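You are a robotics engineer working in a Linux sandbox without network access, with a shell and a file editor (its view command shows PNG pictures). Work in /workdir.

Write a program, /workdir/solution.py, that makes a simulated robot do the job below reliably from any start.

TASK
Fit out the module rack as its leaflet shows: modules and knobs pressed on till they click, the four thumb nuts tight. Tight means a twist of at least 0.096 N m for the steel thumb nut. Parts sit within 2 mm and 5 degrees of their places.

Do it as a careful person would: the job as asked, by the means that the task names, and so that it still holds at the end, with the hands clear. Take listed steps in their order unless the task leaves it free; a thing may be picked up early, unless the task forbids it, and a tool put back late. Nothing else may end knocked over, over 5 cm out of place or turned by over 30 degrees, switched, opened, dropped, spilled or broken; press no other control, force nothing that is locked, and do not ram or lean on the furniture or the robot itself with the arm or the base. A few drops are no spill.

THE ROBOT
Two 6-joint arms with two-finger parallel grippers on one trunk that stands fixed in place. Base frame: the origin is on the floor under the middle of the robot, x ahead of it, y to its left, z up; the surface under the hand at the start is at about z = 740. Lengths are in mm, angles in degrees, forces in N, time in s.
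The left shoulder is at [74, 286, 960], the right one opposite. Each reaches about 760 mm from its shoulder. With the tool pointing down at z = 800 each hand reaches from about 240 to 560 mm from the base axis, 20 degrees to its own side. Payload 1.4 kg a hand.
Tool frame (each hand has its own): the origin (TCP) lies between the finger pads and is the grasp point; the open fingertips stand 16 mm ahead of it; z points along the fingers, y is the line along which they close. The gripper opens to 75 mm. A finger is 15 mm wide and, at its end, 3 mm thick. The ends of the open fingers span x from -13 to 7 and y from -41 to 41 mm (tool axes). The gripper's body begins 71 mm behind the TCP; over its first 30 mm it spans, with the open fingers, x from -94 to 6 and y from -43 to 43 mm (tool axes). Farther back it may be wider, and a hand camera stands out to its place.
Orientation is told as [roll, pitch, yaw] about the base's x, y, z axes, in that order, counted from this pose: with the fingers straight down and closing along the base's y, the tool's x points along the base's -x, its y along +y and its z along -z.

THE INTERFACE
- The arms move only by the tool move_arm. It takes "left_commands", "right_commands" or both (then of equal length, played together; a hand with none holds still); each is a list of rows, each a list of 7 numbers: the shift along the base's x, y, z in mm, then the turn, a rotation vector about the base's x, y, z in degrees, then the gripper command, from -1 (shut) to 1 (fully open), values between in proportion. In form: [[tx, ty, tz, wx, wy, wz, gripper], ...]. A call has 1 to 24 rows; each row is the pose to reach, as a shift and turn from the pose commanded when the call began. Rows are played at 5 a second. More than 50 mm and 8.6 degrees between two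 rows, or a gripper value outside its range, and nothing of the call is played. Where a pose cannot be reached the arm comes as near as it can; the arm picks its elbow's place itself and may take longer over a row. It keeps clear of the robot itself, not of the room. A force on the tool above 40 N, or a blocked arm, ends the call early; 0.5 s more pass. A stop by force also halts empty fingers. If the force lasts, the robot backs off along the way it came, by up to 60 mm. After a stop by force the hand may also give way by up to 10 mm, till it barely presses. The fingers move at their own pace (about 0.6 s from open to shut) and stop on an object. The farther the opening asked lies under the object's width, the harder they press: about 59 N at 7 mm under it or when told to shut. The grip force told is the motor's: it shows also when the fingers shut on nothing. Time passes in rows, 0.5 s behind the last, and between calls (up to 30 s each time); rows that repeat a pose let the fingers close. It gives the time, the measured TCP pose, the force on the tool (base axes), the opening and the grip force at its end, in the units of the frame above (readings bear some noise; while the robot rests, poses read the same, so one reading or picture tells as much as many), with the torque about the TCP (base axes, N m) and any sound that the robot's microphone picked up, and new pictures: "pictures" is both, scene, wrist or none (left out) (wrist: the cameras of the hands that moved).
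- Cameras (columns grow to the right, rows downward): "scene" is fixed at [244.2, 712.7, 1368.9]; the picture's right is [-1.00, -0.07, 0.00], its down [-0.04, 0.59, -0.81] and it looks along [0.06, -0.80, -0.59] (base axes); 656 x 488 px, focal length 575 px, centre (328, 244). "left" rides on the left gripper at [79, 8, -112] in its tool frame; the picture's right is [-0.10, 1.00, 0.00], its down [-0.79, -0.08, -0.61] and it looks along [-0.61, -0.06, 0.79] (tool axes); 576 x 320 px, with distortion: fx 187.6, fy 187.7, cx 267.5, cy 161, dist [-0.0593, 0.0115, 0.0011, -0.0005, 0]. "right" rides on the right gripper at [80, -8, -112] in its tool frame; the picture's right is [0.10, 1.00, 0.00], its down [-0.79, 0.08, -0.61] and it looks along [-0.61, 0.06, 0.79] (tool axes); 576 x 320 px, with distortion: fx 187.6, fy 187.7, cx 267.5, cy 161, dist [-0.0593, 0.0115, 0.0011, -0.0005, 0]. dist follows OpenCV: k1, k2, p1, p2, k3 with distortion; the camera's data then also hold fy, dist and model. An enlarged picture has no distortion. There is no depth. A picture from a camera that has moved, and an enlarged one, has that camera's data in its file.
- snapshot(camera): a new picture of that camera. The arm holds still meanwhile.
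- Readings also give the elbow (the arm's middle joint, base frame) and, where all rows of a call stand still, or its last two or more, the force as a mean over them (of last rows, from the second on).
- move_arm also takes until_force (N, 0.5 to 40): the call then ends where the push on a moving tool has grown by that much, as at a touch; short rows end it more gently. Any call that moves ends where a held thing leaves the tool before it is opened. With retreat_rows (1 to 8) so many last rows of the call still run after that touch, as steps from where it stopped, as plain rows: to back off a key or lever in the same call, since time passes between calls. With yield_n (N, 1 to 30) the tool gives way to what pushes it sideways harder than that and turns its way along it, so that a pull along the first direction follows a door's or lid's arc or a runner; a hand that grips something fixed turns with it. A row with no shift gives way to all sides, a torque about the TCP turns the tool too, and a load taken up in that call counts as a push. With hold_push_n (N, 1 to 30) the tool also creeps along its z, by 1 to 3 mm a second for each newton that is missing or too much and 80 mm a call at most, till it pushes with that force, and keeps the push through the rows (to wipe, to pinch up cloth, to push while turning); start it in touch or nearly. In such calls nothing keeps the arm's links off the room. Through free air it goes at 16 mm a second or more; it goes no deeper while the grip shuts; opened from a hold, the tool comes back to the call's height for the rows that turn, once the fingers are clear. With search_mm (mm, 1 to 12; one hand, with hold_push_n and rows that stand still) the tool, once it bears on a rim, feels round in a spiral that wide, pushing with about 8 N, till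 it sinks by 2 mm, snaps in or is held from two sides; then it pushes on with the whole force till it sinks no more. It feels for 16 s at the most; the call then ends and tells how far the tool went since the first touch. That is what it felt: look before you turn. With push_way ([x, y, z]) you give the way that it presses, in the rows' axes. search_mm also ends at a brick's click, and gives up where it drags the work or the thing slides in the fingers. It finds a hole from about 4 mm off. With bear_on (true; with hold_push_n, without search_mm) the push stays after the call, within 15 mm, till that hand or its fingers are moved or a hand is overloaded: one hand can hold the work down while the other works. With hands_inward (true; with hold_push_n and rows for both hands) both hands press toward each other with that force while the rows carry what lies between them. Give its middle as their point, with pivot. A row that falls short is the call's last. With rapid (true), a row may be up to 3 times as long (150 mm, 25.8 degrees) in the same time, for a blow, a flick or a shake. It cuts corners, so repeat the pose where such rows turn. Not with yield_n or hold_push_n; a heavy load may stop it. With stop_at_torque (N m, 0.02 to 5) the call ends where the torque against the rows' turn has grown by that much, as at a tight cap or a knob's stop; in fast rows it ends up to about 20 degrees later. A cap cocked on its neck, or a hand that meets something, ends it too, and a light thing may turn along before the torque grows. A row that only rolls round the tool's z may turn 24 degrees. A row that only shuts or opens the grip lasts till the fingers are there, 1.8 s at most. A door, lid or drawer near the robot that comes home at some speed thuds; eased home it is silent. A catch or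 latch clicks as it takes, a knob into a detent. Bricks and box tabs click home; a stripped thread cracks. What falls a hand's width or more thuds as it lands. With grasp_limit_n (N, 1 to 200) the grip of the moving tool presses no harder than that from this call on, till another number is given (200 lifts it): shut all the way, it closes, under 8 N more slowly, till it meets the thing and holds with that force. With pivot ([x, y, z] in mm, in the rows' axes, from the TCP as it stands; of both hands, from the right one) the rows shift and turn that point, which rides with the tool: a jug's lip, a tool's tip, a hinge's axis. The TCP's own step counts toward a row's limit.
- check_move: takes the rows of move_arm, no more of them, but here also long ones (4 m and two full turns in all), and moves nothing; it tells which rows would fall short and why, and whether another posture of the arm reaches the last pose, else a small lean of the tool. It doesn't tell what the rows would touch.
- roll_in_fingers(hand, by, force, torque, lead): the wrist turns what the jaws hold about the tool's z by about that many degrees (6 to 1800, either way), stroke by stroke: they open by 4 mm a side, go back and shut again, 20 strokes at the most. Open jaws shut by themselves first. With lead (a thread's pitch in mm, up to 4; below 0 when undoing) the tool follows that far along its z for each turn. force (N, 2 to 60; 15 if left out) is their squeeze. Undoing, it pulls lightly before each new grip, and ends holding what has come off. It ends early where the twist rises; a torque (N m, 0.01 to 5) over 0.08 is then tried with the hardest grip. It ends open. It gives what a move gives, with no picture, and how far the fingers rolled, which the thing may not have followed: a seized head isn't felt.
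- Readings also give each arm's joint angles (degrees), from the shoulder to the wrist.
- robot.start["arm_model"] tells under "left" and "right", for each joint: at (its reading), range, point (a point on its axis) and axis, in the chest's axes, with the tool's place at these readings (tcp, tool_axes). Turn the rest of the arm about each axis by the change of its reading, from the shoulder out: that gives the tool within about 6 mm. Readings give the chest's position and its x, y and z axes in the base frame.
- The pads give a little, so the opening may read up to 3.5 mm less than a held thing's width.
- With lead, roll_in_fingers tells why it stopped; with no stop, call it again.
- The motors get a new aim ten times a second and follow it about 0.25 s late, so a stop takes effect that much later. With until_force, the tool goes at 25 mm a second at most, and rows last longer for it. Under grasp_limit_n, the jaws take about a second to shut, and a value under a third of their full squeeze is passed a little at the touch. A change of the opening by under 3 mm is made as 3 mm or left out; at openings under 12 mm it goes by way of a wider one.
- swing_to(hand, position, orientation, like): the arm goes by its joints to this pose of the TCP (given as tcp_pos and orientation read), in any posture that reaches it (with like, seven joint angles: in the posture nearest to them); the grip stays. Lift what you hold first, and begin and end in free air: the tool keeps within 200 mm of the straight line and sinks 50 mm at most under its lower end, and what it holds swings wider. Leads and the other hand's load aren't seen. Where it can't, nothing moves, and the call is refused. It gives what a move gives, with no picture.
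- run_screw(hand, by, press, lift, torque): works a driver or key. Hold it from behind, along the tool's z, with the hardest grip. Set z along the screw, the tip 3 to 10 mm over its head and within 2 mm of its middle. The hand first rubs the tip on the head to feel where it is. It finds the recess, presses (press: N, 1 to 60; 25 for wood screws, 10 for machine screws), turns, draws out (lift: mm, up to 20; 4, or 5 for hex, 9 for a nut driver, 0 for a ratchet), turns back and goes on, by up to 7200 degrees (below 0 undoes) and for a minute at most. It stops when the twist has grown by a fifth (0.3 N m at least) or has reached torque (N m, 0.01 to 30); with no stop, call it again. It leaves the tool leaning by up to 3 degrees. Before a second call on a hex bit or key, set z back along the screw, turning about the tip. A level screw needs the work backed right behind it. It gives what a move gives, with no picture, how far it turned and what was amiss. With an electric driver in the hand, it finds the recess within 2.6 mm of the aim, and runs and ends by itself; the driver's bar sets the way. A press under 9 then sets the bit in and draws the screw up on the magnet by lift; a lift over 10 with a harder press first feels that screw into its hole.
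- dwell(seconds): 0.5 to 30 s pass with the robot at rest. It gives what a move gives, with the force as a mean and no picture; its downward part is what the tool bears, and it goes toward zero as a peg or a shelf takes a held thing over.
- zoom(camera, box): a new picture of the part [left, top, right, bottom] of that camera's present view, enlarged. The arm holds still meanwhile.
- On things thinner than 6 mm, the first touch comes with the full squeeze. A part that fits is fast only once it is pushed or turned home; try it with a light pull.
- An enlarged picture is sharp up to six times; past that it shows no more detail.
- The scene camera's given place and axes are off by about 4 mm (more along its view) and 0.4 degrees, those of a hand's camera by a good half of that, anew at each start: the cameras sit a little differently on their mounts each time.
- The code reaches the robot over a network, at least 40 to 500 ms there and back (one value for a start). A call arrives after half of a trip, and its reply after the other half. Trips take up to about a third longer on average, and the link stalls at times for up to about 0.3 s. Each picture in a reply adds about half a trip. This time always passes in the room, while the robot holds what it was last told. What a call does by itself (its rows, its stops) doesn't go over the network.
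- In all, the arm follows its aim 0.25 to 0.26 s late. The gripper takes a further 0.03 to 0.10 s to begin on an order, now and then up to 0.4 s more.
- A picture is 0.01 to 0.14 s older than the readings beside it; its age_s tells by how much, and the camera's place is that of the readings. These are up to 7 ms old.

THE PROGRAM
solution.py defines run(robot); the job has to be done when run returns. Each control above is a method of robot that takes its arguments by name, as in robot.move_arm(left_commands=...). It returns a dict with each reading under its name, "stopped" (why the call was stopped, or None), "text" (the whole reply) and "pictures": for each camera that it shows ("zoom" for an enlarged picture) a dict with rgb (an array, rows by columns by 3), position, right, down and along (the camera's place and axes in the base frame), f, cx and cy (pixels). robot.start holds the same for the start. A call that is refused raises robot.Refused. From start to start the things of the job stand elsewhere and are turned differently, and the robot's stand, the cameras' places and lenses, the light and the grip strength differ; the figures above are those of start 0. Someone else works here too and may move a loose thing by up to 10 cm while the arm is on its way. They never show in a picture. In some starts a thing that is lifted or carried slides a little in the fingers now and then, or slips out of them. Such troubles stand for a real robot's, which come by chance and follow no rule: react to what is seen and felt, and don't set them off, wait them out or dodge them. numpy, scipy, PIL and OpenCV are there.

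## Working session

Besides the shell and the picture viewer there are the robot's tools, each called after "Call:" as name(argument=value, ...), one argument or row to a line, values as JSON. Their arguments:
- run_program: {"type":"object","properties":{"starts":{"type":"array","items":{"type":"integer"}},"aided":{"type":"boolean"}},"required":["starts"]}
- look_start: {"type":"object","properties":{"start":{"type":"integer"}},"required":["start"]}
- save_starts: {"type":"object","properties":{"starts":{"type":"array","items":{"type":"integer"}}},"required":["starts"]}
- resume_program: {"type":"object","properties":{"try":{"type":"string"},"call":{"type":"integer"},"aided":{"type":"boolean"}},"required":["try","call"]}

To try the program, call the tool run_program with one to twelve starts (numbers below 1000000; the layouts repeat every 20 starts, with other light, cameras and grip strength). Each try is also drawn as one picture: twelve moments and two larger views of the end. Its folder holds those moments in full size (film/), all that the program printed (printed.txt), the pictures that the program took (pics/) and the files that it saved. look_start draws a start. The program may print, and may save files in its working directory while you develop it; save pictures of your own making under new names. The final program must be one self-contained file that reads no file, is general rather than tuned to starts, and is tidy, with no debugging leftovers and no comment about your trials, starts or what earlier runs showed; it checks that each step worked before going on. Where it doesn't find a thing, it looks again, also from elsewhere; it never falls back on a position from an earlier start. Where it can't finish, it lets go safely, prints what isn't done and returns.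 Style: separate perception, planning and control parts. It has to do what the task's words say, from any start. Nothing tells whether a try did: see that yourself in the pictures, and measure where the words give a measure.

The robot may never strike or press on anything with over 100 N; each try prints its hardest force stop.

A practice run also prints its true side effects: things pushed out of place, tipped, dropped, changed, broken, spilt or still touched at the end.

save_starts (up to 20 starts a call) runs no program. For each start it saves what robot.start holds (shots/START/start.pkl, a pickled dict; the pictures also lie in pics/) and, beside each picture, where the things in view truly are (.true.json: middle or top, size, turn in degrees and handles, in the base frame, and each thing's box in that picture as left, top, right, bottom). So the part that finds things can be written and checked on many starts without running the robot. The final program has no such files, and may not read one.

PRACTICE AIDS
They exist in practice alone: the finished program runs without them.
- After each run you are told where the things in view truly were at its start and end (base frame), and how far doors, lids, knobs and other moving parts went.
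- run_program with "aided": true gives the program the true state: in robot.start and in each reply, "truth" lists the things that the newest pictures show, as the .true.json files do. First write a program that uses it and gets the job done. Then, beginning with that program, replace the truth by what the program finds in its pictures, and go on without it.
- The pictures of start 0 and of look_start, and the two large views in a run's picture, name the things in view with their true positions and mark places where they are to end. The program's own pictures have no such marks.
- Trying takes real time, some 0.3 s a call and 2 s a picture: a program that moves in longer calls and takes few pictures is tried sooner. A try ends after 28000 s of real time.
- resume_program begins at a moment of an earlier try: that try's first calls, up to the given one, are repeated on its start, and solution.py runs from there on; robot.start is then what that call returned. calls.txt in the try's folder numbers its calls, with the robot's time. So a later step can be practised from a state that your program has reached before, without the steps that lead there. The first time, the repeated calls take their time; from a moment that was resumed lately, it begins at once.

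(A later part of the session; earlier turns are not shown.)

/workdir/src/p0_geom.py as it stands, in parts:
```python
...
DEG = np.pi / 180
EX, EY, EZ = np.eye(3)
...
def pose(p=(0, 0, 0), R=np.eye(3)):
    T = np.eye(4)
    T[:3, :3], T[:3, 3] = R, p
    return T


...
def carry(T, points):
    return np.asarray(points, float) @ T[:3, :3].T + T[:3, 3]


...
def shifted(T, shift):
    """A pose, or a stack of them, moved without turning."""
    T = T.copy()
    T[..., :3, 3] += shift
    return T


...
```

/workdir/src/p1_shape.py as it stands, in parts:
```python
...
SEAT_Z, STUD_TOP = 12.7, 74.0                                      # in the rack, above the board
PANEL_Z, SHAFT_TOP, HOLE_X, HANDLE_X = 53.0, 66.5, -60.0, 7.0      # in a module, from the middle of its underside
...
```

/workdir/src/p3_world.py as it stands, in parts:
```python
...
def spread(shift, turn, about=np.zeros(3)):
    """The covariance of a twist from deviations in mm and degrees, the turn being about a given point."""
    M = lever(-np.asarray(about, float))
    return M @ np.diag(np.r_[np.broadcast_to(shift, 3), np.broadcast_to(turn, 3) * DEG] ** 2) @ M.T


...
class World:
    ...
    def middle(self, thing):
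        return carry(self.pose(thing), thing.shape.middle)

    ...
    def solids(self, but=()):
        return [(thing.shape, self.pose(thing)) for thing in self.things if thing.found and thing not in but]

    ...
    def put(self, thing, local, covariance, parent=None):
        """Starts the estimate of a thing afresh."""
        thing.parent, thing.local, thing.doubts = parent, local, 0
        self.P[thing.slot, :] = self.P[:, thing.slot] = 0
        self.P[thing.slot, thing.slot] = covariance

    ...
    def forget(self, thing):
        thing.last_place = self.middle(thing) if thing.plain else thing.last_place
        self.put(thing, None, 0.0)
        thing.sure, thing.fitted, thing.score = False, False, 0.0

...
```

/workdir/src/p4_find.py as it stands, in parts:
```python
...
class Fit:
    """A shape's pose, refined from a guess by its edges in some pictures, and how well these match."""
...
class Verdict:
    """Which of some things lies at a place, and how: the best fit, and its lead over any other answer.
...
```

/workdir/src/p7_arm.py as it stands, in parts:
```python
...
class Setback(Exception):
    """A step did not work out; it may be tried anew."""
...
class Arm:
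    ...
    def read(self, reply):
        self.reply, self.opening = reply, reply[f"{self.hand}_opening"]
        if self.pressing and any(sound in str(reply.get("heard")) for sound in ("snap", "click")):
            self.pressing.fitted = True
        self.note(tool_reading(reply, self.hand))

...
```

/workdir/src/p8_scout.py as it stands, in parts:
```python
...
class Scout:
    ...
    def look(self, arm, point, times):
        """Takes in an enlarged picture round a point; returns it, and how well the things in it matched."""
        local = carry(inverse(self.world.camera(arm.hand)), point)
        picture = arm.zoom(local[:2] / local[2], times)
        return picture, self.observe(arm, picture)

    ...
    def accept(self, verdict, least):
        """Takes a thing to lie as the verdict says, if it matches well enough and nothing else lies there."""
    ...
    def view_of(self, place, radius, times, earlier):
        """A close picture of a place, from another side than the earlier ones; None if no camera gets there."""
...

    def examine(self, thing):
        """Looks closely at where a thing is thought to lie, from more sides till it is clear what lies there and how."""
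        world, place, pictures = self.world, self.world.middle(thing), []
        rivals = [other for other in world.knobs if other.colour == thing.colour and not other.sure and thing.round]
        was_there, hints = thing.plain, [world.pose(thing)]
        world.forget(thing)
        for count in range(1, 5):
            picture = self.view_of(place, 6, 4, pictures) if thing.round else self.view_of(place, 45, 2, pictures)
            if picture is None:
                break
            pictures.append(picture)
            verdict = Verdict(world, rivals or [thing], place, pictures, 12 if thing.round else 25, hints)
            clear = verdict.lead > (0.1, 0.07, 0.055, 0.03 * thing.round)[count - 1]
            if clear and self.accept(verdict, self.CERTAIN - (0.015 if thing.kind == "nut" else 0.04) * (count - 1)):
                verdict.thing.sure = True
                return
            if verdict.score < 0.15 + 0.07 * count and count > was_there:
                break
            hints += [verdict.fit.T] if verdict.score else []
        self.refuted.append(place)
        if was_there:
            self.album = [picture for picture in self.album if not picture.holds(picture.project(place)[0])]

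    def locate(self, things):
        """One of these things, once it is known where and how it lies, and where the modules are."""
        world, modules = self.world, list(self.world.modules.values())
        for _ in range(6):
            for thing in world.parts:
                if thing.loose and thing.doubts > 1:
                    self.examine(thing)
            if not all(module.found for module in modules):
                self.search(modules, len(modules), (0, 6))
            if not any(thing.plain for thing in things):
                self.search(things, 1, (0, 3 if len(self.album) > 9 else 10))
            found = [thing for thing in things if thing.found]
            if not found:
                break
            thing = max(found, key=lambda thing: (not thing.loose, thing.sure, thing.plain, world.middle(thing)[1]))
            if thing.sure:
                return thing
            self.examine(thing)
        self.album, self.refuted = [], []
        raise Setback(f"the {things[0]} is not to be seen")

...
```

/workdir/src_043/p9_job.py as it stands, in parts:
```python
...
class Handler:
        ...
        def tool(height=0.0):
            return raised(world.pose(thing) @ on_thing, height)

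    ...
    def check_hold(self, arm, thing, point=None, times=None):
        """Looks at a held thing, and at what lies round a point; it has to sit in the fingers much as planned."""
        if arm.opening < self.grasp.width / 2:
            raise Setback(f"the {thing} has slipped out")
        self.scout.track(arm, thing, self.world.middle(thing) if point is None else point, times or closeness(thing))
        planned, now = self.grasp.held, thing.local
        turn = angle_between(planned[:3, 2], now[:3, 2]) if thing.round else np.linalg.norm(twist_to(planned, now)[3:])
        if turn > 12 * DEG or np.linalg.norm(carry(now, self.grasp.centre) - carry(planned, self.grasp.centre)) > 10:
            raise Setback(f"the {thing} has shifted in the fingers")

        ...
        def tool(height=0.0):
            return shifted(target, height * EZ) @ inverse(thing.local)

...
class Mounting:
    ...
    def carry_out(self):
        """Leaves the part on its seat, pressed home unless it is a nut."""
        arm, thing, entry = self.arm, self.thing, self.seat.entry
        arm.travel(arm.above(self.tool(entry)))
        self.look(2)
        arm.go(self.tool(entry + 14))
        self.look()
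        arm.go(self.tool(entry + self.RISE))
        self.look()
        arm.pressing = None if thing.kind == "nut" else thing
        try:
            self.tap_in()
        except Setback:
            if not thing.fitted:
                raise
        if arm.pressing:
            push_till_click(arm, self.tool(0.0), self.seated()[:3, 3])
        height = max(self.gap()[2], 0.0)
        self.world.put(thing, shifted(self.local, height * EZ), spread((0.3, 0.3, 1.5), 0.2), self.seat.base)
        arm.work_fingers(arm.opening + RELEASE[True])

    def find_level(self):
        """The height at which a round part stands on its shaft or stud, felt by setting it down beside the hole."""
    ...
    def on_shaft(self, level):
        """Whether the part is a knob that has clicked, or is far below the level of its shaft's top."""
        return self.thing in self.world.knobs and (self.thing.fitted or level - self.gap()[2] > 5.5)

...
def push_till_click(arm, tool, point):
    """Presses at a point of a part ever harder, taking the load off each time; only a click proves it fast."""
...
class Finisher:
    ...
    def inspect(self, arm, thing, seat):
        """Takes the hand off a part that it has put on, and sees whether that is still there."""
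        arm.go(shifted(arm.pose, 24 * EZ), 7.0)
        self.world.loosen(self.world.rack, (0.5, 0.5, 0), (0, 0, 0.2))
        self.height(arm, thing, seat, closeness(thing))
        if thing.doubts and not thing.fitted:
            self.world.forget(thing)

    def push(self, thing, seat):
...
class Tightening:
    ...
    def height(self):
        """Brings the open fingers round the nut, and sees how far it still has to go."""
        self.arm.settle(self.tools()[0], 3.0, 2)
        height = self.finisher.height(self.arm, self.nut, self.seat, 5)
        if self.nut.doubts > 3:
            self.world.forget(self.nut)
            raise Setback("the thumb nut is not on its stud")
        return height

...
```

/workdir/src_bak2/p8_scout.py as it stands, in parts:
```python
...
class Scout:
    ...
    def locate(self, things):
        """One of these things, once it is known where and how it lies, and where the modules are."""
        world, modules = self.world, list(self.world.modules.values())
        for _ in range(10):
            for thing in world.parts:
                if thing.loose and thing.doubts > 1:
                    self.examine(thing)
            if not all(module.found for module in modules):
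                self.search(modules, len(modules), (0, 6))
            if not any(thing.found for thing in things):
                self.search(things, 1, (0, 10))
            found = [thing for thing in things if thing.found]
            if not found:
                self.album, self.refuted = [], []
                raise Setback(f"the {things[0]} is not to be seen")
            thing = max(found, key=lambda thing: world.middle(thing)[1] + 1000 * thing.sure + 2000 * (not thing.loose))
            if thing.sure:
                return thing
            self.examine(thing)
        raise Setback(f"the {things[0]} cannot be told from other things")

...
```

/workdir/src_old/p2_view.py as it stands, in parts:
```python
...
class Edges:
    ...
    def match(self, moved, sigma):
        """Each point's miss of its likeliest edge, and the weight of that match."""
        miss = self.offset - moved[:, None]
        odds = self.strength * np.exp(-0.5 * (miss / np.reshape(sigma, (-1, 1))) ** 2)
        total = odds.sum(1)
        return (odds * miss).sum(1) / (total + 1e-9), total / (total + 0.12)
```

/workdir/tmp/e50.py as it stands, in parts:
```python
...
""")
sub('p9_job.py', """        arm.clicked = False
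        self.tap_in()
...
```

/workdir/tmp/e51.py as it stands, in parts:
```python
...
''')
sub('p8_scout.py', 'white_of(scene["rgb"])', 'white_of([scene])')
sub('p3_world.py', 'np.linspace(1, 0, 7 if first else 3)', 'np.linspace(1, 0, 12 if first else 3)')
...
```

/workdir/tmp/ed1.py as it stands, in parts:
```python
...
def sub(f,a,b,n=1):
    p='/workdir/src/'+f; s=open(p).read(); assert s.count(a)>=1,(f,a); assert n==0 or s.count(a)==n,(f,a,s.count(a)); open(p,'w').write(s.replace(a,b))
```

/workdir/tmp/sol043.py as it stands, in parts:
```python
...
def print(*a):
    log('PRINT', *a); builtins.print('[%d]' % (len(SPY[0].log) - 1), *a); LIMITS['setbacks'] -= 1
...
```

```bash
cd /workdir; cat src/p7_arm.py; cat tmp/dev.py; sed -n 1,60p src/p2_view.py
```

```text
# ======================================================================================================
# Control: arms and cameras
# ======================================================================================================

class Setback(Exception):
    """A step did not work out; it may be tried anew."""


def tool_reading(reply, hand):
    turn = Rotation.from_euler("xyz", reply[f"{hand}_orientation"], degrees=True).as_matrix()
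    return pose(reply[f"{hand}_tcp_pos"], turn @ TOOL_DOWN)


class Arm:
    """Moves one hand to true poses, making up for the arm's errors and for the friction in its joints."""

    FRICTION = np.array([0.3, 0.7, 0.55, 0.45, 0.45, 0.4]) * DEG     # how far a joint trails its command
    STIFFNESS = np.array([80, 80, 80, 10, 10, 10]) * 1e3             # N mm for each radian that it is held back
    WIDEST, FULL_GRIP = 75.0, 200.0

    def __init__(self, robot, world, hand):
        self.robot, self.world, self.hand, self.errors = robot, world, hand, world.errors[hand]
        self.white, self.wide_views = np.ones(3), []
        self.grip = 1.0
        self.pressing = None                # the part that is fitted when a click is heard
        self.read(robot.start)
        self.aim = self.q.copy()            # the joint angles last commanded
        self.aim_known = True
        self.slack = np.zeros(6)            # the middle of the range of commands over which each joint sticks

    @property
    def q(self):
        return self.world.joints[self.hand]

    @property
    def pose(self):
        return self.world.pose(self.hand)

    def call(self, name, **arguments):
        try:
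            return getattr(self.robot, name)(**arguments)
        except self.robot.Refused as refusal:
            raise Setback(f"{name} was refused: {refusal}") from refusal

    def read(self, reply):
        self.reply, self.opening = reply, reply[f"{self.hand}_opening"]
        if self.pressing and any(sound in str(reply.get("heard")) for sound in ("snap", "click")):
            self.pressing.fitted = True
        self.note(tool_reading(reply, self.hand))

    def note(self, reading):
        q = joints_for(self.hand, reading)
        if np.isnan(q).any():
            told = np.array(self.reply[f"{self.hand}_joint angles"]) - [0, 0, 0, 90, 0, 90, 0]
            q = told[[0, 1, 3, 4, 5, 6]] * [-SIDE[self.hand], 1, 1, 1, SIDE[self.hand], -SIDE[self.hand]] * DEG
        self.world.arm_moved(self.hand, q)

    def send(self, aims, **options):
        """Plays joint commands as rows."""
        pace = 3.0 if options.get("rapid") else 1.35
        aims = [q for a, b in zip([self.aim, *aims], aims) for q in joint_steps(self.hand, [a, b], pace) or [b]]
        for first in range(0, len(aims), 24):
            origin, batch = forward(self.hand, self.aim), aims[first:first + 24]
            twists = [twist_to(origin, forward(self.hand, q)) for q in batch]
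            rows = [[float(v) for v in (*twist[:3], *twist[3:] / DEG, self.grip)] for twist in twists]
            self.read(self.call("move_arm", **{f"{self.hand}_commands": rows}, **options))
            trouble = self.reply["stopped"] or next((self.reply[key] for key in self.reply if "reach" in key), None)
            if trouble:
                self.aim, self.aim_known = self.q + self.slack, False
                raise Setback(f"the {self.hand} arm stopped: {trouble}")
            self.aim = batch[-1]

    def regain_aim(self):
        """After a stop the commanded pose is unknown; a swing to where the hand is makes it known again."""
        q = np.clip(self.q, JOINT_LOW, JOINT_HIGH)
        T = forward(self.hand, q)
        turn = Rotation.from_matrix(T[:3, :3] @ TOOL_DOWN.T).as_euler("xyz", degrees=True)
        with contextlib.suppress(Setback):
            self.read(self.call("swing_to", hand=self.hand, position=T[:3, 3].tolist(), orientation=turn.tolist(),
                                like=self.reply[f"{self.hand}_joint angles"]))
            self.aim, self.aim_known, self.slack = q, True, np.zeros(6)

    def leads(self, path):
        """The commands that make the joints follow a path of readings in spite of their friction."""
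        lead, aims = np.clip(self.aim - self.q - self.slack, -self.FRICTION, self.FRICTION), []
        for before, q in zip([self.q, *path], path):
            lead = np.clip(lead + 4 * (q - before), -self.FRICTION, self.FRICTION)
            aims.append(q + self.slack + lead)
        return aims

    def follow(self, path, wait=0, free=True, **options):
        """Goes along a path of readings, after some rows of rest.

        In free air it then waits for the arm to stop swaying, and learns how the joints trail.
        """
        if len(path) == 0:
            return
        before, aims = self.q, self.leads(path)
        self.send([self.aim] * wait + aims + aims[-1:] * (4 if free else 1), **options)
        if free:
            moved = (np.abs(self.q - before) > 0.08 * DEG) & (np.abs(aims[-1] - path[-1] - self.slack) > 0.99 * self.FRICTION)
            slack, trail = self.slack + 0.5 * moved * (path[-1] - self.q), self.aim - self.q
            self.slack = np.clip(np.clip(slack, trail - 1.4 * self.FRICTION, trail + 1.4 * self.FRICTION), -4 * DEG, 4 * DEG)

    def joints_at(self, T):
        q = self.errors.joints(T, self.world.sense[self.hand])
        if joint_room(q) < -2 * DEG:
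            raise Setback(f"the {self.hand} arm does not reach that pose")
        return q

    def line(self, start, T, pace):
        """Readings along the straight line between two true poses, pace mm a row."""
        twist = twist_to(start, T)
        count = int(np.ceil(max(np.linalg.norm(twist[:3]) / pace, np.linalg.norm(twist[3:]) / (3 * DEG), 1)))
        return [self.joints_at(nudged(start, twist * k / count)) for k in range(1, count + 1)]

    def go(self, T, pace=10.0, free=True):
        self.follow(self.line(self.pose, T, pace), free=free)

    def settle(self, T, within, tries):
        """Goes to a pose again as long as it is missed by more than so many mm."""
        for _ in range(tries):
            if np.linalg.norm((self.pose - T)[:3, 3]) > within:
                self.go(T)

    def dip(self, T, rise, depth):
        """Lifts the hand to rise above a pose and lets it down gently, at most to depth below it."""
        top = raised(T, rise)
        up = self.line(self.pose, top, 8.0)
        self.follow(up + up[-1:] + self.line(top, shifted(T, -depth * EZ), 3.5), free=False)

    def press(self, T, point, *forces):
        """Pushes down at a point with about so many N in turn, while something keeps the tool near a pose."""
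        q = self.joints_at(T)
        reach = lever(point - T[:3, 3]) @ jacobian(self.hand, q)
        give = reach[2] * (1 / self.STIFFNESS + self.errors.values[ArmErrors.FLEX] / 1000)
        goals = [q + self.slack - force * give for force in forces]
        self.send([aim for a, b in zip([self.aim, *goals], goals) for aim in (*np.linspace(a, b, 4)[1:], b, b)])

    def drag(self, way, length):
        """Goes so far along a way against a steady load, adding step by step to the command what the joints fall short."""
        start = self.pose
        for _ in range(24):
            gone = (self.pose - start)[:3, 3] @ way
            if gone > length - 2:
                break
            goal = self.aim + self.joints_at(shifted(start, min(gone + 6, length) * way)) - self.q
            self.send([(self.aim + goal) / 2, goal])

    def points(self):
        """Points on the hand and on what it holds."""
        held, width = self.world.held(self.hand), max(self.opening, (self.grip + 1) / 2 * self.WIDEST)
        return np.vstack([hand_points(self.world.mount(self.hand), width), *([carry(held.local, held.shape.skin)] if held else [])])

    def above(self, T):
        """The pose over another from which the hand can travel, or the highest that it reaches."""
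        lift = terrain_of(self.world).lift_needed(T[None], self.points())[0]
        for height in np.linspace(max(lift, 0), 0, 12):
            if joint_room(self.errors.joints(raised(T, height)), EASY_LOW if height > 1.5 * HOVER else JOINT_LOW) > 0:
                break
        return raised(T, height)

    def rise(self):
        top = self.above(self.pose)
        if top[2, 3] > self.pose[2, 3] + 8:
            start = raised(self.pose, min(20, top[2, 3] - self.pose[2, 3]))
            self.follow(self.line(self.pose, start, 7.0) + self.line(start, top, 20.0))
        if not self.aim_known:
            self.regain_aim()

    def travel(self, T):
        """Goes to a true pose over everything in the way."""
        self.travel_by_joints(self.joints_at(T))

    def travel_by_joints(self, goal):
        self.rise()
        self.follow(plan_way(self.errors, terrain_of(self.world), self.q, goal, self.points()))

    def park(self):
        goal = PARKED * [SIDE[self.hand], 1, 1, 1, 1, 1]
        if np.abs(goal - self.q).max() > 5 * DEG:
            self.travel_by_joints(goal)

    def open_to(self, width):
        """Sets the opening that the fingers take from the next row on."""
        self.grip = float(np.clip(2 * width / self.WIDEST - 1, -1, 1))

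    def work_fingers(self, width, rows=4, force=FULL_GRIP):
        self.open_to(width)
        self.send([self.aim] * rows, grasp_limit_n=force)

    def snapshot(self):
        data = self.call("snapshot", camera=self.hand)["pictures"][self.hand]
        self.wide_views = [*self.wide_views[-5:], data]
        self.white = white_of(self.wide_views)
        return self.take_in(data)

    def zoom(self, towards, times):
        """An enlarged picture round a direction, given as tangents of angles from the camera's axis."""
        lens = self.robot.start["pictures"][self.hand]
        size = np.array(lens["rgb"].shape[1::-1])
        half = size / (2 * times)
        middle = np.clip([lens["cx"], lens["cy"]] + lens["f"] * towards * (1 - 0.05 * min(towards @ towards, 2)),
                         half, size - half)
        box = [int(v) for v in (*middle - half, *middle + half)]
        return self.take_in(self.call("zoom", camera=self.hand, box=box)["pictures"]["zoom"])

    def take_in(self, data):
        self.note(camera_pose(data) @ inverse(self.world.mounts[self.hand]))
        picture = Picture(data, self.white)
        picture.T, picture.hand = self.world.camera(self.hand), (hand_shape(self.opening), self.pose)
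        return picture


# ---- development harness ----
import pickle, time, traceback, builtins
np.set_printoptions(precision=1, suppress=True, linewidth=200)
D6 = np.array([1, 1, 1, 57.3, 57.3, 57.3])
SPY = []; JOB = []
def log(*a):
    with open('trace.txt', 'a') as f: builtins.print('[%d]' % (len(SPY[0].log) - 1), *[('%.2f' % x if isinstance(x, (float, np.floating)) else x) for x in a], file=f)
class Abort(BaseException): pass
LIMITS = dict(setbacks=14, clock=4500)
def print(*a):
    log('PRINT', *a); builtins.print('[%d]' % (len(SPY[0].log) - 1), *a); LIMITS['setbacks'] -= 1
class Spy:
    def __init__(s, robot):
        s._r = robot; s.start = robot.start; s.Refused = robot.Refused; s.log = [('start', {}, s.strip(robot.start), None)]; SPY[:] = [s]; s.clock = 0
    def strip(s, r):
        d = {k: v for k, v in r.items() if k not in ('pictures', 'text')}
        d['pictures'] = {c: {k: v for k, v in p.items() if k != 'rgb'} for c, p in r.get('pictures', {}).items()}
        return d
    def __getattr__(s, name):
        def call(**kw):
            if LIMITS['setbacks'] < 0 or s.clock > LIMITS['clock']: raise Abort()
            r = getattr(s._r, name)(**kw); s.log.append((name, kw, s.strip(r), {})); s.clock = r.get('clock', s.clock)
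            if name != 'zoom' and name != 'snapshot' and extras(r): log('    !', extras(r))
            return r
        return call
    def save(s): pickle.dump(s.log, open('log.pkl', 'wb'))
def extras(r):
    usual = ('tcp_pos','orientation','contact_force','moment','opening','grip_force','joint angles','elbow','chest','clock','text','truth','pictures','allow a turn','mean force','stops so far','stopped in row')
    return {k: v for k, v in r.items() if v is not None and not any(u in k for u in usual)}
def status(arm):
    r = arm.reply; h = arm.hand
    return f"F{np.array(r[h+'_contact_force'])} Mz {r[h+'_moment'][2]} op {r[h+'_opening']}"
def overlay(world, p, name):
    solids = world.solids() + [p.hand]; E = Edges(p, solids, range(len(solids))).search(3)
    im = np.ascontiguousarray(np.clip(p.image[:, :, ::-1] * 1.3, 0, 255).astype(np.uint8)); miss, w, _ = E.compare([T for _, T in solids], 1.0)
    for px, ww in zip(E.pixels, w): cv2.circle(im, tuple(int(v) for v in np.round(px * 16)), 14, (0, 255, 0) if ww > .4 else (255, 0, 255), -1, cv2.LINE_AA, 4)
    cv2.imwrite(name, im, [cv2.IMWRITE_JPEG_QUALITY, 85])
def short(t): return ''.join(w[0] for w in str(t).split()) if t.kind not in ('rack','board') else t.kind[0].upper()
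def inrack(world, p): return carry(inverse(world.pose(world.rack)), p)
def tilt_of(T): return 'a%.0f' % (np.arccos(np.clip(T[2, 2], -1, 1)) / DEG)
def hpose(T): return 'yaw%.0f tilt%.0f roll%.0f' % (np.arctan2(-T[0, 1], T[1, 1]) / DEG, np.arcsin(-T[2, 0]) / DEG, np.arcsin(T[2, 1]) / DEG)
def dump(world):
    for t in world.parts:
        if t.found: log('PART', str(t).replace(' ', '_'), inrack(world, world.middle(t)), tilt_of(world.pose(t)), t.score, 'sure' * t.sure, 'fitted' * t.fitted)
def wrap(cls, name, after=None, before=None):
    old = getattr(cls, name) if cls else globals()[name]
    def new(*a, **k):
        t0 = time.process_time(); m = before(*a, **k) if before else None
        r = old(*a, **k)
        if after: after(r, m, time.process_time() - t0, *a, **k)
        return r
    setattr(cls, name, new) if cls else globals().__setitem__(name, new)
def _saw(sc, m, cpu, w, picture, hand, opening):
    held = w.held(hand)
    log('    see', hand[0], 'f%.0f' % picture.f, 'cam', twist_to(m[0], picture.T) * D6, ' '.join(short(t) + '%.2f' % v for t, v in sc.items()), *(['held', twist_to(m[1], held.local) * D6] if held else []))
    overlay(w, picture, 'o%04d.jpg' % (len(SPY[0].log) - 1))
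wrap(World, 'observe', _saw, lambda w, p, h, o: (w.camera(h), w.held(h).local if w.held(h) else None))
wrap(Verdict, '__init__', lambda r, m, cpu, v, w, things, place, pics, span, *a: v.score and log('    verdict', inrack(w, place).round(), span, 'n%d' % len(v.views), v.thing, tilt_of(v.fit.T), v.score, v.lead, *(["cpu", cpu] if cpu > 3 else [])))
wrap(None, 'find_rack', lambda r, m, cpu, w, p, near=None: log('  find_rack', near is not None, *([r.score, r.T[:3, 3]] if r else []), 'cpu', cpu))
wrap(None, 'leaning_fits', lambda r, m, cpu, w, t, *a: r and log('    leaning', r[0].score, inrack(w, carry(r[0].T, t.shape.middle)).round(), r[0].T[2, :3]))
wrap(None, 'find_held', lambda r, m, cpu, w, t, p: log('    find_held', *([r.score, twist_to(w.pose(t), r.T) * D6] if r else [])))
wrap(Scout, 'prepare', lambda r, m, cpu, s, scene: log('PREPARED', SPY[0].clock, 'cpu', cpu, s.world.site[:3, 3]))
wrap(Scout, 'search', lambda r, m, cpu, s, wanted, *a: (log('SEARCHED', len(wanted), SPY[0].clock, 'cpu', cpu), len(wanted) > 4 and dump(s.world)))
wrap(Scout, 'examine', lambda r, m, cpu, s, t: log(' examined', t, *([inrack(s.world, s.world.middle(t)), tilt_of(s.world.pose(t)), t.score] if t.found else ['REFUTED', m])), lambda s, t: inrack(s.world, s.world.middle(t)))
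def _plan(mv, m, cpu, p, *a):
    if mv is None: return log(' NOPLAN', p.thing)
    log(' PLAN', p.thing, 'final' if mv.final else 'via', 'cost %.1f/%.1f' % (mv.cost, mv.grasp.cost), mv.grasp.hand, 'w%.0f/%.0f' % (mv.grasp.width, mv.grasp.opening), hpose(mv.grasp.tool), '->', inrack(p.world, mv.target[:3, 3]).round(), tilt_of(mv.target), hpose(mv.target @ inverse(mv.grasp.held)), 'cpu %.0f' % cpu)
wrap(Planner, 'next_move', _plan); wrap(Planner, 'aside', _plan); wrap(Planner, 'as_taken', _plan)
wrap(None, 'plan_snatch', lambda g, m, cpu, w, t, *a: (g or cpu > 0.2) and log(' SNATCH', t, *a, *([g.hand, 'cost', g.cost, 'w%.0f/%.0f' % (g.width, g.opening), hpose(g.tool)] if g else [None])))
wrap(None, 'plan_strokes', lambda r, m, cpu, *a: log(' STROKES', *([r[0], len(r[1]), hpose(r[1][0]), hpose(r[1][-1])] if r else [None])))
wrap(Arm, 'go', lambda r, m, cpu, arm, T, *a, **k: log('   go', twist_to(T, arm.pose) * D6))
wrap(Arm, 'dip', lambda r, m, cpu, arm, T, rise, depth: log('   dip', twist_to(T, arm.pose) * D6, *(['gap', MOUNT[0].gap()] if MOUNT else []), status(arm)))
wrap(Arm, 'press', lambda r, m, cpu, arm, T, point, *force: log('   press', force, twist_to(T, arm.pose) * D6, *(['gap', MOUNT[0].gap()] if MOUNT else []), status(arm)))
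wrap(Arm, 'work_fingers', lambda r, m, cpu, arm, *a: log('   fingers', status(arm), 'moved', (arm.pose - m)[:3, 3]), lambda arm, *a: arm.pose)
wrap(Arm, 'follow', lambda r, m, cpu, arm, path, wait=0, free=True, **k: k.get('rapid') and not free and log('   stroke', status(arm), 'lag', twist_to(arm.errors.tool(path[-1], 0.), arm.pose) * D6))
wrap(Finisher, 'height', lambda r, m, cpu, f, arm, t, *a: log('   height', r))
wrap(Tightening, 'pull_tight', lambda r, m, cpu, t: log('   TIGHT', r))
wrap(World, 'felt', lambda r, m, cpu, w, t, b, gap: log('   felt', gap))
MOUNT = []
wrap(Mounting, 'carry_out', lambda r, m, cpu, mo: (MOUNT.clear(), log(' MOUNTED', mo.thing, mo.thing.fitted, SPY[0].clock)), lambda mo: MOUNT.__setitem__(slice(None), [mo]))
wrap(Handler, 'pick', lambda r, m, cpu, h, t, g: log(' PICKED', t, twist_to(g.held, t.local) * D6, SPY[0].clock), lambda *a: MOUNT.clear())
wrap(Handler, 'set_down', lambda r, m, cpu, h, arm, t, T: log(' SET', t, SPY[0].clock), lambda *a: MOUNT.clear())
wrap(Job, 'fit', lambda r, m, cpu, j, *item: (log('FIT', *item, r, SPY[0].clock, 'cpu', cpu), SPY[0].save()))
_run = run
def run(robot):
    spy = Spy(robot)
    try: _run(spy)
    except Abort: log('ABORT'); builtins.print('ABORT')
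    except Exception: log(traceback.format_exc()); builtins.print(traceback.format_exc())
    finally: spy.save(); log('END', spy.clock, 'cpu', time.process_time())
wrap(Handler, 'draw_rack', lambda r, m, cpu, h, *a: log(' DRAWN', twist_to(m, h.world.pose(h.world.rack)) * D6, SPY[0].clock), lambda h, *a: h.world.pose(h.world.rack))
wrap(Arm, 'drag', lambda r, m, cpu, arm, *a: log('   drag', twist_to(m, arm.pose) * D6, 'lead', (arm.aim - arm.q) / DEG, status(arm)), lambda arm, *a: arm.pose)
wrap(None, 'plan_push', lambda r, m, cpu, w, t, *a: log(' PUSHPLAN', t, *([r[0], hpose(r[1])] if r else [None])))
wrap(Finisher, 'push', lambda r, m, cpu, f, t, s: log(' PUSHED', t, t.fitted, SPY[0].clock))


# ======================================================================================================
# Perception: pictures and edges
# ======================================================================================================

# Hue and its spread in degrees, and the least saturation, of the coloured materials in white light.
HUES = {"red": (1, 9, 0.40), "blue": (216, 20, 0.30), "yellow": (48, 6.5, 0.50), "green": (122, 24, 0.25),
        "brown": (16, 14, 0.20), "wood": (33, 8, 0.25)}
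PIXEL_MIDDLE = 0.5


def material_odds(rgb):
    """How well each white-balanced colour suits each material, from 0 to 1; the materials are the last axis."""
    flat = np.ascontiguousarray(rgb, np.float32).reshape(1, -1, 3)
    hue, saturation, value = cv2.cvtColor(np.maximum(flat, 0), cv2.COLOR_RGB2HSV)[0].T
    chroma = saturation * value
    vividness = chroma / np.minimum(value + 6, 140)             # glare adds white to a colour
    gloom = np.clip(0.9 - value / 45, 0, 0.5)                   # in deep shade any colour is possible
    odds = np.ones((len(hue), len(MATERIALS)), np.float32)
    for name, (middle, spread, least) in HUES.items():
        off = (hue - middle + 180) % 360 - 180
        odds[:, MATERIAL[name]] = np.maximum(np.exp(-0.5 * off ** 2 / (spread ** 2 + (120 / (chroma + 2)) ** 2))
                                             * np.clip(0.5 + (vividness - least) / 0.3, 0, 1), gloom)
    plain = np.clip(0.5 + (0.27 - chroma / (value + 20)) / 0.25, 0, 1)
    odds[:, MATERIAL["grey"]] = plain
    odds[:, MATERIAL["dark"]] = np.maximum(plain, np.clip(1.5 - value / 40, 0, 1)) * np.clip(2 - value / 90, 0.2, 1)
    return odds.reshape(rgb.shape[:-1] + (len(MATERIALS),))


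def camera_pose(data):
    U, _, V = np.linalg.svd(np.array([data["right"], data["down"], data["along"]], float).T)
    return pose(data["position"], U @ V)


def edge_contrast(step, brightness):
    contrast = step / (6 + 0.12 * brightness)
    return contrast ** 2 / (1 + contrast ** 2)


class Picture:
    """A picture free of distortion and colour cast, and the pose T of its camera (x right, y down, z along)."""

    def __init__(self, data, white):
        self.f, self.centre = float(data["f"]), np.array([data["cx"], data["cy"]], float) - PIXEL_MIDDLE
        image = np.asarray(data["rgb"])
        if data.get("dist") is not None:
            K = np.array([[self.f, 0, self.centre[0]], [0, self.f, self.centre[1]], [0, 0, 1]])
            lens = K.copy()
            lens[1, 1] = data.get("fy", self.f)
            image = cv2.undistort(image, lens, np.asarray(data["dist"], float), None, K)
        self.image = (image / white).astype(np.float32)
        self.T = camera_pose(data)
        self.hand = None                # the gripper's shape and pose when the picture was taken

    @property
    def size(self):
        return np.array(self.image.shape[1::-1])

    @property
```

```bash
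cd /workdir; cat > tmp/heldstat.py <<'E'
import re,glob,sys
n=0;low=[]
for f in sorted(glob.glob('runs/04[0-3]_start*/trace.txt')+glob.glob('runs/03[3-9]_start*/trace.txt')):
    key=None;seq=[];plan=None
    L=open(f).read().splitlines()
    for i,l in enumerate(L):
        m=re.match(r'\[(\d+)\]\s+PLAN (.*?) (final|via)',l)
        if m: key=''.join(w[0] for w in m.group(2).split()); seq=[]
        if ' see ' in l and 'held' in l and key:
            s=[float(x) for x in re.findall(r'\b'+key+r'(\d\.\d\d)',l)]
            if not s: continue
            n+=1
            seq.append((int(l[1:l.index(']')]),max(s)))
            if len(seq)>1 and seq[-1][1]<0.21 and seq[-2][1]<0.21 and seq[-1][0]!=seq[-2][0]: low.append((f,key,seq[-2:]))
print(n); 
for x in low: print(x)
E
python3 tmp/heldstat.py | head -40; grep -n "Seat\|entry" src/p6_plan.py | head; grep -n "PANEL_Z\|SEAT_Z\|RACK_HALF" src/p1_shape.py | head -20; cat tmp/wh.py | head -30; grep -n "def white_of" -A22 src/p2_view.py
```

```text
6870
('runs/036_start310/trace.txt', 'bsk', [(1014, 0.16), (1016, 0.15)])
('runs/043_start371/trace.txt', 'rsk', [(797, 0.13), (799, 0.16)])
('runs/043_start371/trace.txt', 'rsk', [(803, 0.11), (805, 0.1)])
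8:Seat = namedtuple("Seat", "base local entry")
30:        return Seat(world.rack, pose((0, SLOT_Y[colour], SEAT_Z)), 52.0)
32:        return Seat(world.rack, pose((HOLE_X, SLOT_Y[colour], SEAT_Z + PANEL_Z)), STUD_TOP - SEAT_Z - PANEL_Z)
33:    return Seat(world.modules[colour], pose((SHAFT_X[thing.kind], 0, KNOB_Z)), SHAFT_TOP - KNOB_Z)
252:        costs = costs + leaning(tools, 15 if final else 35) + effort(world, hand, tools, self.seat.entry + 14 if final else HOVER)
134:SEAT_Z, STUD_TOP = 12.7, 74.0                                      # in the rack, above the board
135:PANEL_Z, SHAFT_TOP, HOLE_X, HANDLE_X = 53.0, 66.5, -60.0, 7.0      # in a module, from the middle of its underside
139:BOARD_HALF, RACK_HALF = np.array([164.4, 319.3]), np.array([70.9, 98.0])
148:    shape = Shape().box((-67.8, 67.8), (-20.1, 20.1), (50.1, PANEL_Z), colour)
152:    shape.box((HANDLE_X - 3.9, HANDLE_X + 3.9), (-12.9, 12.9), (PANEL_Z, 72.9), "steel", fillet=1.5)
153:    print_z = (PANEL_Z - 0.1, PANEL_Z + 0.03)
157:        shape.cylinder(x, 0, 4.6, (PANEL_Z, KNOB_Z), "steel", ["top"])
exec(open('/workdir/tmp/lib.py').read())
import re
seen={}
for run in sorted(glob.glob('/workdir/runs/0*_start*')):
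    m=re.search(r'(\d+)_start(\d+)$',run)
    if not m: continue
    s=int(m.group(2)); got={}
    for cam in ('scene','left','right'):
        f=sorted(glob.glob(f'{run}/pics/*_{cam}.png')); f=f[:1] if cam=='scene' else [x for x in f if '/000_' not in x][:1]
        if f: got[cam]=f[0]
    if len(got)==3 and os.path.exists(run+'/log.pkl') and int(m.group(1))>=12: seen[s]=got
def new_white(data):
    p=Picture(data,1.0)
    grid=np.array([440,20,BOARD_Z])+level_shifts(190,5)*[0.75,1,1]
    px,depth=p.project(grid); ok=p.holds(px,3)&(depth>0)
    c=p.at(px[ok][None],cv2.blur(p.image,(5,5)))[0]
    c=c[(c.min(1)>30)&(c.max(1)<245)]; c=c/c.mean(1,keepdims=True)
    some=c[::10]
    w=some[np.exp(-0.5*((some[:,None]-c)**2).sum(2)/0.025**2).sum(1).argmax()]
    k=np.exp(-0.5*((c-w)**2).sum(1)/0.025**2)
    return k@c/k.sum(), len(c), k.mean()
def true_white(data,s):
    p=Picture(data,1.0); x,y=RACKS[s%20]
    grid=np.array([(a,b,BOARD_Z) for a in np.arange(x-190,x-90,5.) for b in np.arange(y-230,y+230,5.)]+[(a,y+k*b,BOARD_Z) for a in np.arange(x-90,x+70,5.) for b in np.arange(110,160,5.) for k in (-1,1)])
    px,depth=p.project(grid); ok=p.holds(px,3)&(depth>0)
    if ok.sum()<20: return np.full(3,np.nan)
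    c=p.at(px[ok][None],cv2.blur(p.image,(5,5)))[0]; c=c[(c.min(1)>30)]; c=c/c.mean(1,keepdims=True)
    some=c[::5]
    return some[np.exp(-0.5*((some[:,None]-c)**2).sum(2)/0.025**2).sum(1).argmax()]
R=[]
103:def white_of(views):
104-    """A camera's colour cast: the commonest pale colour in which its wide views show the bench where the grey board lies."""
105-    colours = [np.full((1, 3), 100.0)]
106-    for picture in (Picture(data, 1.0) for data in views):
107-        pixels, depth = picture.project(BENCH_MIDDLE + level_shifts(190, 10) * [0.75, 1, 1])
108-        colours.append(picture.at(pixels[None], cv2.blur(picture.image, (5, 5)))[0][picture.holds(pixels, 3) & (depth > 0)])
109-    colours = np.vstack(colours)
110-    colours = colours[(colours.min(1) > 20) & (colours.max(1) < 245)]
111-    colours /= colours.mean(1, keepdims=True)
112-    some = colours[::1 + len(colours) // 300]
113-    likeness = np.exp(-0.5 * ((some[:, None] - colours) ** 2).sum(2) / 0.025 ** 2)
114-    weights = likeness[(likeness.sum(1) * np.exp(-0.5 * ((some - 1) ** 2).sum(1) / 0.3 ** 2)).argmax()]
115-    return weights @ colours / weights.sum()
116-
117-
118-def cast(origin, rays, solids):
119-    """Traces unit rays through (shape, pose) pairs: distance, pair's number, solid's number and material."""
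120-    distance = np.full(len(rays), np.inf)
121-    owner, part, material = np.full(len(rays), -1), np.full(len(rays), -1), np.zeros(len(rays), int)
122-    for k, (shape, T) in enumerate(solids):
123-        to_middle = carry(T, shape.middle) - origin
124-        gap = to_middle @ to_middle - shape.radius ** 2
125-        near = np.flatnonzero(rays @ to_middle > np.sqrt(gap)) if gap > 0 else np.arange(len(rays))
```

```bash
cd /workdir; awk -F'[][]' '$2>=1008 && $2<=1060' runs/036_start310/trace.txt | grep -v "verdict\|NOPLAN" | cut -c1-200 | head -24; cd tmp; cat > e52.py <<'E'
from ed1 import sub
sub('p9_job.py','''        if turn > 12 * DEG or np.linalg.norm(carry(now, self.grasp.centre) - carry(planned, self.grasp.centre)) > 10:
''','''        slide = np.linalg.norm(carry(now, self.grasp.centre) - carry(planned, self.grasp.centre))
        if turn > 12 * DEG or slide > 10 or thing.doubts > 1:
''')
sub('p9_job.py','''            push_till_click(arm, self.tool(0.0), self.seated()[:3, 3])
        height''','''            push_till_click(arm, self.tool(0.0), self.seated()[:3, 3])
        if thing in self.world.knobs and not thing.fitted:
            self.look()
            if not self.on_shaft(entry):
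                raise Setback(f"the {thing} is not on its shaft")
        height''')
sub('p9_job.py','''        if thing.doubts and not thing.fitted:
            self.world.forget(thing)
''','''        if thing.doubts and not thing.fitted:
            self.scout.recheck(thing, seat)
''')
sub('p9_job.py','''            self.world.forget(self.nut)
            raise Setback("the thumb nut is not on its stud")
''','''            self.finisher.scout.recheck(self.nut, self.seat)
            raise Setback("the thumb nut was not to be made out on its stud")
''')
sub('p8_scout.py','''    def examine(self, thing):
        """Looks closely at where a thing is thought to lie, from more sides till it is clear what lies there and how."""
        world, place, pictures = self.world, self.world.middle(thing), []
        rivals = [other for other in world.knobs if other.colour == thing.colour and not other.sure and thing.round]
        was_there, hints = thing.plain, [world.pose(thing)]
        world.forget(thing)
        for count in range(1, 5):
            picture = self.view_of(place, 6, 4, pictures) if thing.round else self.view_of(place, 45, 2, pictures)
''','''    def close_view(self, thing, place, earlier):
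        return self.view_of(place, 6, 4, earlier) if thing.round else self.view_of(place, 45, 2, earlier)

    def examine(self, thing):
        """Looks closely at where a thing is thought to lie, from more sides till it is clear what lies there and how."""
        world, place, pictures = self.world, self.world.middle(thing), []
        was_there, hints = thing.plain, [world.pose(thing)]
        world.forget(thing)
        rivals = [other for other in world.knobs if other.colour == thing.colour and not other.sure and thing.round]
        for count in range(1, 5):
            picture = self.close_view(thing, place, pictures)
''')
sub('p8_scout.py','''    def locate(self, things):
''','''    def recheck(self, thing, seat):
        """Looks from two sides at a part that does not match on its seat, and gives it up for lost if it is not there."""
        world, place, pictures = self.world, self.world.middle(thing), []
        for _ in range(2):
            pictures += filter(None, [self.close_view(thing, place, pictures)])
        seated, others = world.pose(seat.base) @ seat.local, world.solids([thing])
        fit = max((Fit(thing.shape, shifted(seated, height * EZ), spread((0.7, 0.7, 2), 1), others, pictures)
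                   for height in np.arange(0, seat.entry + 2, 3)), key=lambda fit: fit.score)
        if fit.score > self.LIKELY:
            world.put(thing, shifted(seat.local, (fit.T - seated)[2, 3] * EZ), spread((0.3, 0.3, 1), 0.2), seat.base)
        else:
            world.forget(thing)
            self.album = []

    def search_panels(self, things):
        """Looks on the seated modules for a small part that has fallen there."""
        world, rack = self.world, self.world.pose(self.world.rack)
        places = carry(rack, [(x, y, SEAT_Z + PANEL_Z + 7) for x in (-35, 35) for y in (-64, 0, 64)])
        for thing in (thing for thing in things if thing.round and thing.last_place is not None):
            for place in sorted(places, key=lambda place: np.linalg.norm(place - thing.last_place)):
                pictures = []
                for _ in range(2):
                    pictures += filter(None, [self.view_of(place, 35, 3, pictures)])
                if self.accept(Verdict(world, [thing], place, pictures, 35), self.LIKELY):
                    return

    def locate(self, things):
''')
sub('p8_scout.py','''            found = [thing for thing in things if thing.found]
            if not found:
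''','''            if not any(thing.found for thing in things):
                self.search_panels(things)
            found = [thing for thing in things if thing.found]
            if not found:
''')
E
python3 e52.py; cd ..; sed -n 1,60p tmp/wh.py | tail -14; cat tmp/drop.py; cat tmp/nopress.py; cat tmp/lib.py
```

```text
[1008]    go [-6.1 -2.2 -7.8 -0.7  1.7 -0.2]
[1009]     see r f740 cam [-0.7 -1.2 -0.4 -0.1  0.1 -0.1] rm0.79 bm0.67 ym0.75 blk0.49 rsk0.72 bsk0.28 held [-0.  0.  0. -0. -0.  0.]
[1009]     find_held 0.41 [ 2.8  1.4 -2.2  1.4 -2.8 -0. ]
[1010]    dip [-4.1 -7.  -7.4 -0.7  1.5 -0.4] gap [-6.2 -4.1  4.2] F[8.5 3.8 5.1] Mz -0.06 op 14.6
[1011]    dip [-7.5 -1.  -7.8 -0.6  1.9  0.2] gap [-6.3 -4.2  3.8] F[2.3 0.9 5.2] Mz -0.03 op 14.6
[1012]    dip [-2.7 -9.1 -7.5 -0.7  1.8 -0.8] gap [-5.6 -4.7  4.2] F[8.8 2.9 4.8] Mz 0.03 op 14.6
[1012]    felt -7.25
[1013]    go [-6.3 -5.2 -5.8 -0.7  1.8 -0.8]
[1014]     see r f740 cam [-0.6  0.5  0.4 -0.  -0.   0. ] rm0.79 bm0.60 ym0.75 blk0.64 rsk0.73 bsk0.16 held [ 0.1  0.   0.2 -0.   0.   0. ]
[1014]     find_held 0.38 [ 1.7  0.5 -7.7 -2.1  3.1  0. ]
[1014] PRINT Setback: the blue small knob has shifted in the fingers.
[1016]     see r f740 cam [ 0.1 -0.   0.2  0.1 -0.  -0. ] rm0.23 bm0.27 ym0.28 blk0.08 rsk0.42 bsk0.15 held [-0.  0.  0. -0.  0.  0.]
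[1016]     find_held 0.41 [ 3.2  2.2 -8.6  1.9 -3.7 -0. ]
[1016]  PLAN blue small knob via cost 16.9/2.3 right w16/32 yaw-29 tilt37 roll0 -> [-202.    6.   12.] a0 yaw102 tilt36 roll0 cpu 0
[1018]     ! {'heard': 'pop'}
[1019]     see r f351 cam [-0.2  0.1 -0.  -0.   0.1  0.3] R0.02 B0.23 bsk0.34 gsk0.82 held [-0.6 -0.4 -0.4  0.4 -0.9 -0.4]
[1019]     find_held 0.44 [ -0.1  -1.6 -12.2  -9.5   0.3  -0.6]
[1019]     see r f351 cam [-0.  0.  0. -0. -0.  0.] R0.03 B0.22 bsk0.50 gsk0.82 held [ 0.3 -0.   0.2 -0.7  1.5  0.6]
[1020]    go [ 6.  25.3 35.9  6.9 -1.1  1.6]
[1021]     see r f739 cam [-0. -0.  0. -0.  0. -0.] B0.17 bsk0.30 gsk0.05 held [ 0.  0.  0.  0. -0. -0.]
[1021]     find_held 0.45 [ -0.3  -0.8  -4.  -10.6   0.7  -0.5]
[1021]     see r f739 cam [-0. -0.  0. -0.  0. -0.] B0.17 bsk0.53 gsk0.05 held [ 0.1  0.3 -0.1 -0.7  1.1  0.9]
[1022]     ! {'heard': 'pop'}
[1022]    dip [ 7.2 26.4 45.4  9.7 -3.3  4.2] F[-4.4  2.2 22.5] Mz -0.24 op 14.8
    px,depth=p.project(grid); ok=p.holds(px,3)&(depth>0)
    if ok.sum()<20: return np.full(3,np.nan)
    c=p.at(px[ok][None],cv2.blur(p.image,(5,5)))[0]; c=c[(c.min(1)>30)]; c=c/c.mean(1,keepdims=True)
    some=c[::5]
    return some[np.exp(-0.5*((some[:,None]-c)**2).sum(2)/0.025**2).sum(1).argmax()]
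R=[]
for s,got in sorted(seen.items()):
    for cam,f in got.items():
        d=json.load(open(f[:-4]+'.json')) if os.path.exists(f[:-4]+'.json') else dict(pickle.load(open(os.path.dirname(f)+'/../log.pkl','rb'))[0][2]['pictures'][cam]); d['rgb']=cv2.imread(f)[:,:,::-1]
        o,(n,cnt,mass),t=white_of(d['rgb']),new_white(d),true_white(d,s)
        R.append((s,cam,o,n,t,cnt,mass))
        if not (np.abs(o-t).max()<0.07 and np.abs(n-t).max()<0.035) or abs(n[0]-n[2]-0.17)>0.16: print(s,cam,'old',o,'new',n,'true',t,cnt,'%.2f'%mass,f[14:])
T=np.array([r[4] for r in R]); print(len(R),np.nanpercentile(T,[0,2,16,50,84,98,100],axis=0), 'mass',np.percentile([r[6] for r in R],[0,2,16,50]),'cnt',np.percentile([r[5] for r in R],[0,2,16,50]))
pickle.dump(seen,open('/workdir/tmp/wh.pkl','wb'))

# ---- drop practice ----
def _drops(job):
    world, scout, handler = job.world, job.scout, job.handler
    rng = np.random.default_rng(int(abs(world.joints['left'][0]) * 1e4))
    scout.prepare(job.scene); scout.take_stock()
    for k, colour in enumerate(COLOURS):
        try:
            handler.empty_hands()
            thing = scout.locate([world.modules[colour]]); seat = seat_of(world, thing, colour)
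            move = Planner(world, thing, seat, scout.hand).next_move()
            if not move: continue
            arm = handler.pick(thing, move.grasp)
            for _ in range(60):
                if k % 2: spot = carry(world.pose(world.rack), rng.uniform([-100, -125, 0], [30, 125, 0]))
                else: spot = world.middle(rng.choice([t for t in world.parts if t.loose and t.round])) + rng.uniform(-25, 25, 3)
                if (world.floor(spot + level_shifts(45, 45)) < BOARD_Z).any(): continue
                T = shifted(arm.pose, (spot - world.middle(thing)) * [1, 1, 0]); T = arm.above(T)
                if joint_room(arm.errors.joints(T)) > 3 * DEG: break
            else: T = arm.pose
            arm.travel(T); arm.work_fingers(arm.opening + 25)
            log('DROPPED', thing, inrack(world, world.middle(thing))); scout.note_fall(thing)
            for _ in range(5):
                try:
                    handler.empty_hands()
                    thing = scout.locate([thing]); up = world.pose(thing)[2, :3]
                    log('REFOUND', thing, inrack(world, world.middle(thing)), up.round(2), thing.score)
                    if max(r.turn[2] @ up for r in rests(thing)) > np.cos(3 * DEG) and world.middle(thing)[2] < BOARD_Z + 40: log('FLAT'); break
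                    move = Planner(world, thing, seat, scout.hand).next_move()
                    if move and move.final: handler.set_down(handler.pick(thing, move.grasp), thing, Planner(world, thing, None, move.grasp.hand).aside([move.grasp]).target)
                    else: job.advance(thing, seat)
                except Setback as s: print('Setback', s)
        except Setback as s: print('Setback', s)
Job.carry_out = _drops
_ptc = push_till_click
def push_till_click(arm, tool, point):
    if MOUNT and not arm.pressing.fitted: return
    _ptc(arm, tool, point)
wrap(Finisher, 'push', None, lambda *a: MOUNT.clear())
LIMITS['clock'] = 6000
import sys,glob,pickle,json,os,time
for f in sorted(glob.glob('/workdir/src/p[0-9]*.py')): exec(compile(open(f).read(),f,'exec'))
np.set_printoptions(precision=2,suppress=True,linewidth=200)
D6=np.array([1,1,1,57.3,57.3,57.3])
def readpose(r,h): return pose(r[h+'_tcp_pos'],Rotation.from_euler('xyz',r[h+'_orientation'],degrees=True).as_matrix()@TOOL_DOWN)
def load(run):
    L=pickle.load(open(run+'/log.pkl','rb')); files=sorted(glob.glob(run+'/pics/*.png'),key=lambda f:int(os.path.basename(f).split('_')[0])); files=[f for f in files if '/000_' not in f]
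    out=[]; k=0; last=L[0][2]
    for i,(name,kw,r,*rest) in enumerate(L[1:]):
        if 'left_tcp_pos' in r: last=r
        for c,p in r.get('pictures',{}).items():
            out.append(dict(cam=kw['camera'],zoom=name=='zoom',data=p,file=files[k],read=last,i=i+1)); k+=1
    return L,out
def pdata(e): return dict(e['data'],rgb=cv2.imread(e['file'])[:,:,::-1])
def draw(p,solids,wanted,sc=1,reach=3,gain=1):
    E=Edges(p,solids,wanted).search(reach); im=np.clip(p.image[:,:,::-1]*gain,0,255).astype(np.uint8); im=cv2.resize(im,None,fx=sc,fy=sc,interpolation=cv2.INTER_CUBIC)
    miss,w,_=E.compare([T for _,T in solids],1.0)
    for px,ww in zip(E.pixels,w):
        cv2.circle(im,tuple(np.round(((px+.5)*sc-.5)*16).astype(int)),16,(0,255,0) if ww>.4 else (255,0,255),-1,cv2.LINE_AA,4)
    return im
def montage(ims,cols,path='/workdir/tmp/a.png'):
    H=max(i.shape[0] for i in ims); W=max(i.shape[1] for i in ims); ims=[np.pad(i,((0,H-i.shape[0]),(0,W-i.shape[1]),(0,0))) for i in ims]
    while len(ims)%cols: ims.append(0*ims[0])
    cv2.imwrite(path,np.vstack([np.hstack(ims[i:i+cols]) for i in range(0,len(ims),cols)]))
RACKS=[(411,-30),(461,20),(461,120),(411,70),(561,20),(511,20),(461,20),(511,20),(461,120),(511,20),(561,-30),(511,-80),(511,-30),(511,20),(511,70),(461,20),(461,-30),(461,-30),(511,70),(461,-80)]
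class Replay:
    """feeds logged pictures to a fresh World"""
    def __init__(s,run):
        s.L,s.P=load(run); st=s.L[0][2]
        s.world=World({h:inverse(readpose(st,h))@camera_pose(st['pictures'][h]) for h in HANDS}); s.white={}; s.at=0
    def pictures(s):
        for e in s.P:
            h=e['cam']
            if h=='scene': continue
            for name,kw,r,_ in s.L[s.at:e['i']]:
                for k in HANDS:
                    if k+'_tcp_pos' in r:
                        q=joints_for(k,readpose(r,k))
                        if np.isfinite(q).all(): s.world.arm_moved(k,q)
            s.at=e['i']; d=pdata(e)
            if h not in s.white: s.white[h]=white_of(d['rgb'])
            s.world.arm_moved(h,joints_for(h,camera_pose(d)@inverse(s.world.mounts[h])))
            p=Picture(d,s.white[h]); op=e['read'][h+'_opening']; p.T=s.world.camera(h); p.hand=(hand_shape(op),s.world.pose(h))
            yield e,h,op,p
```

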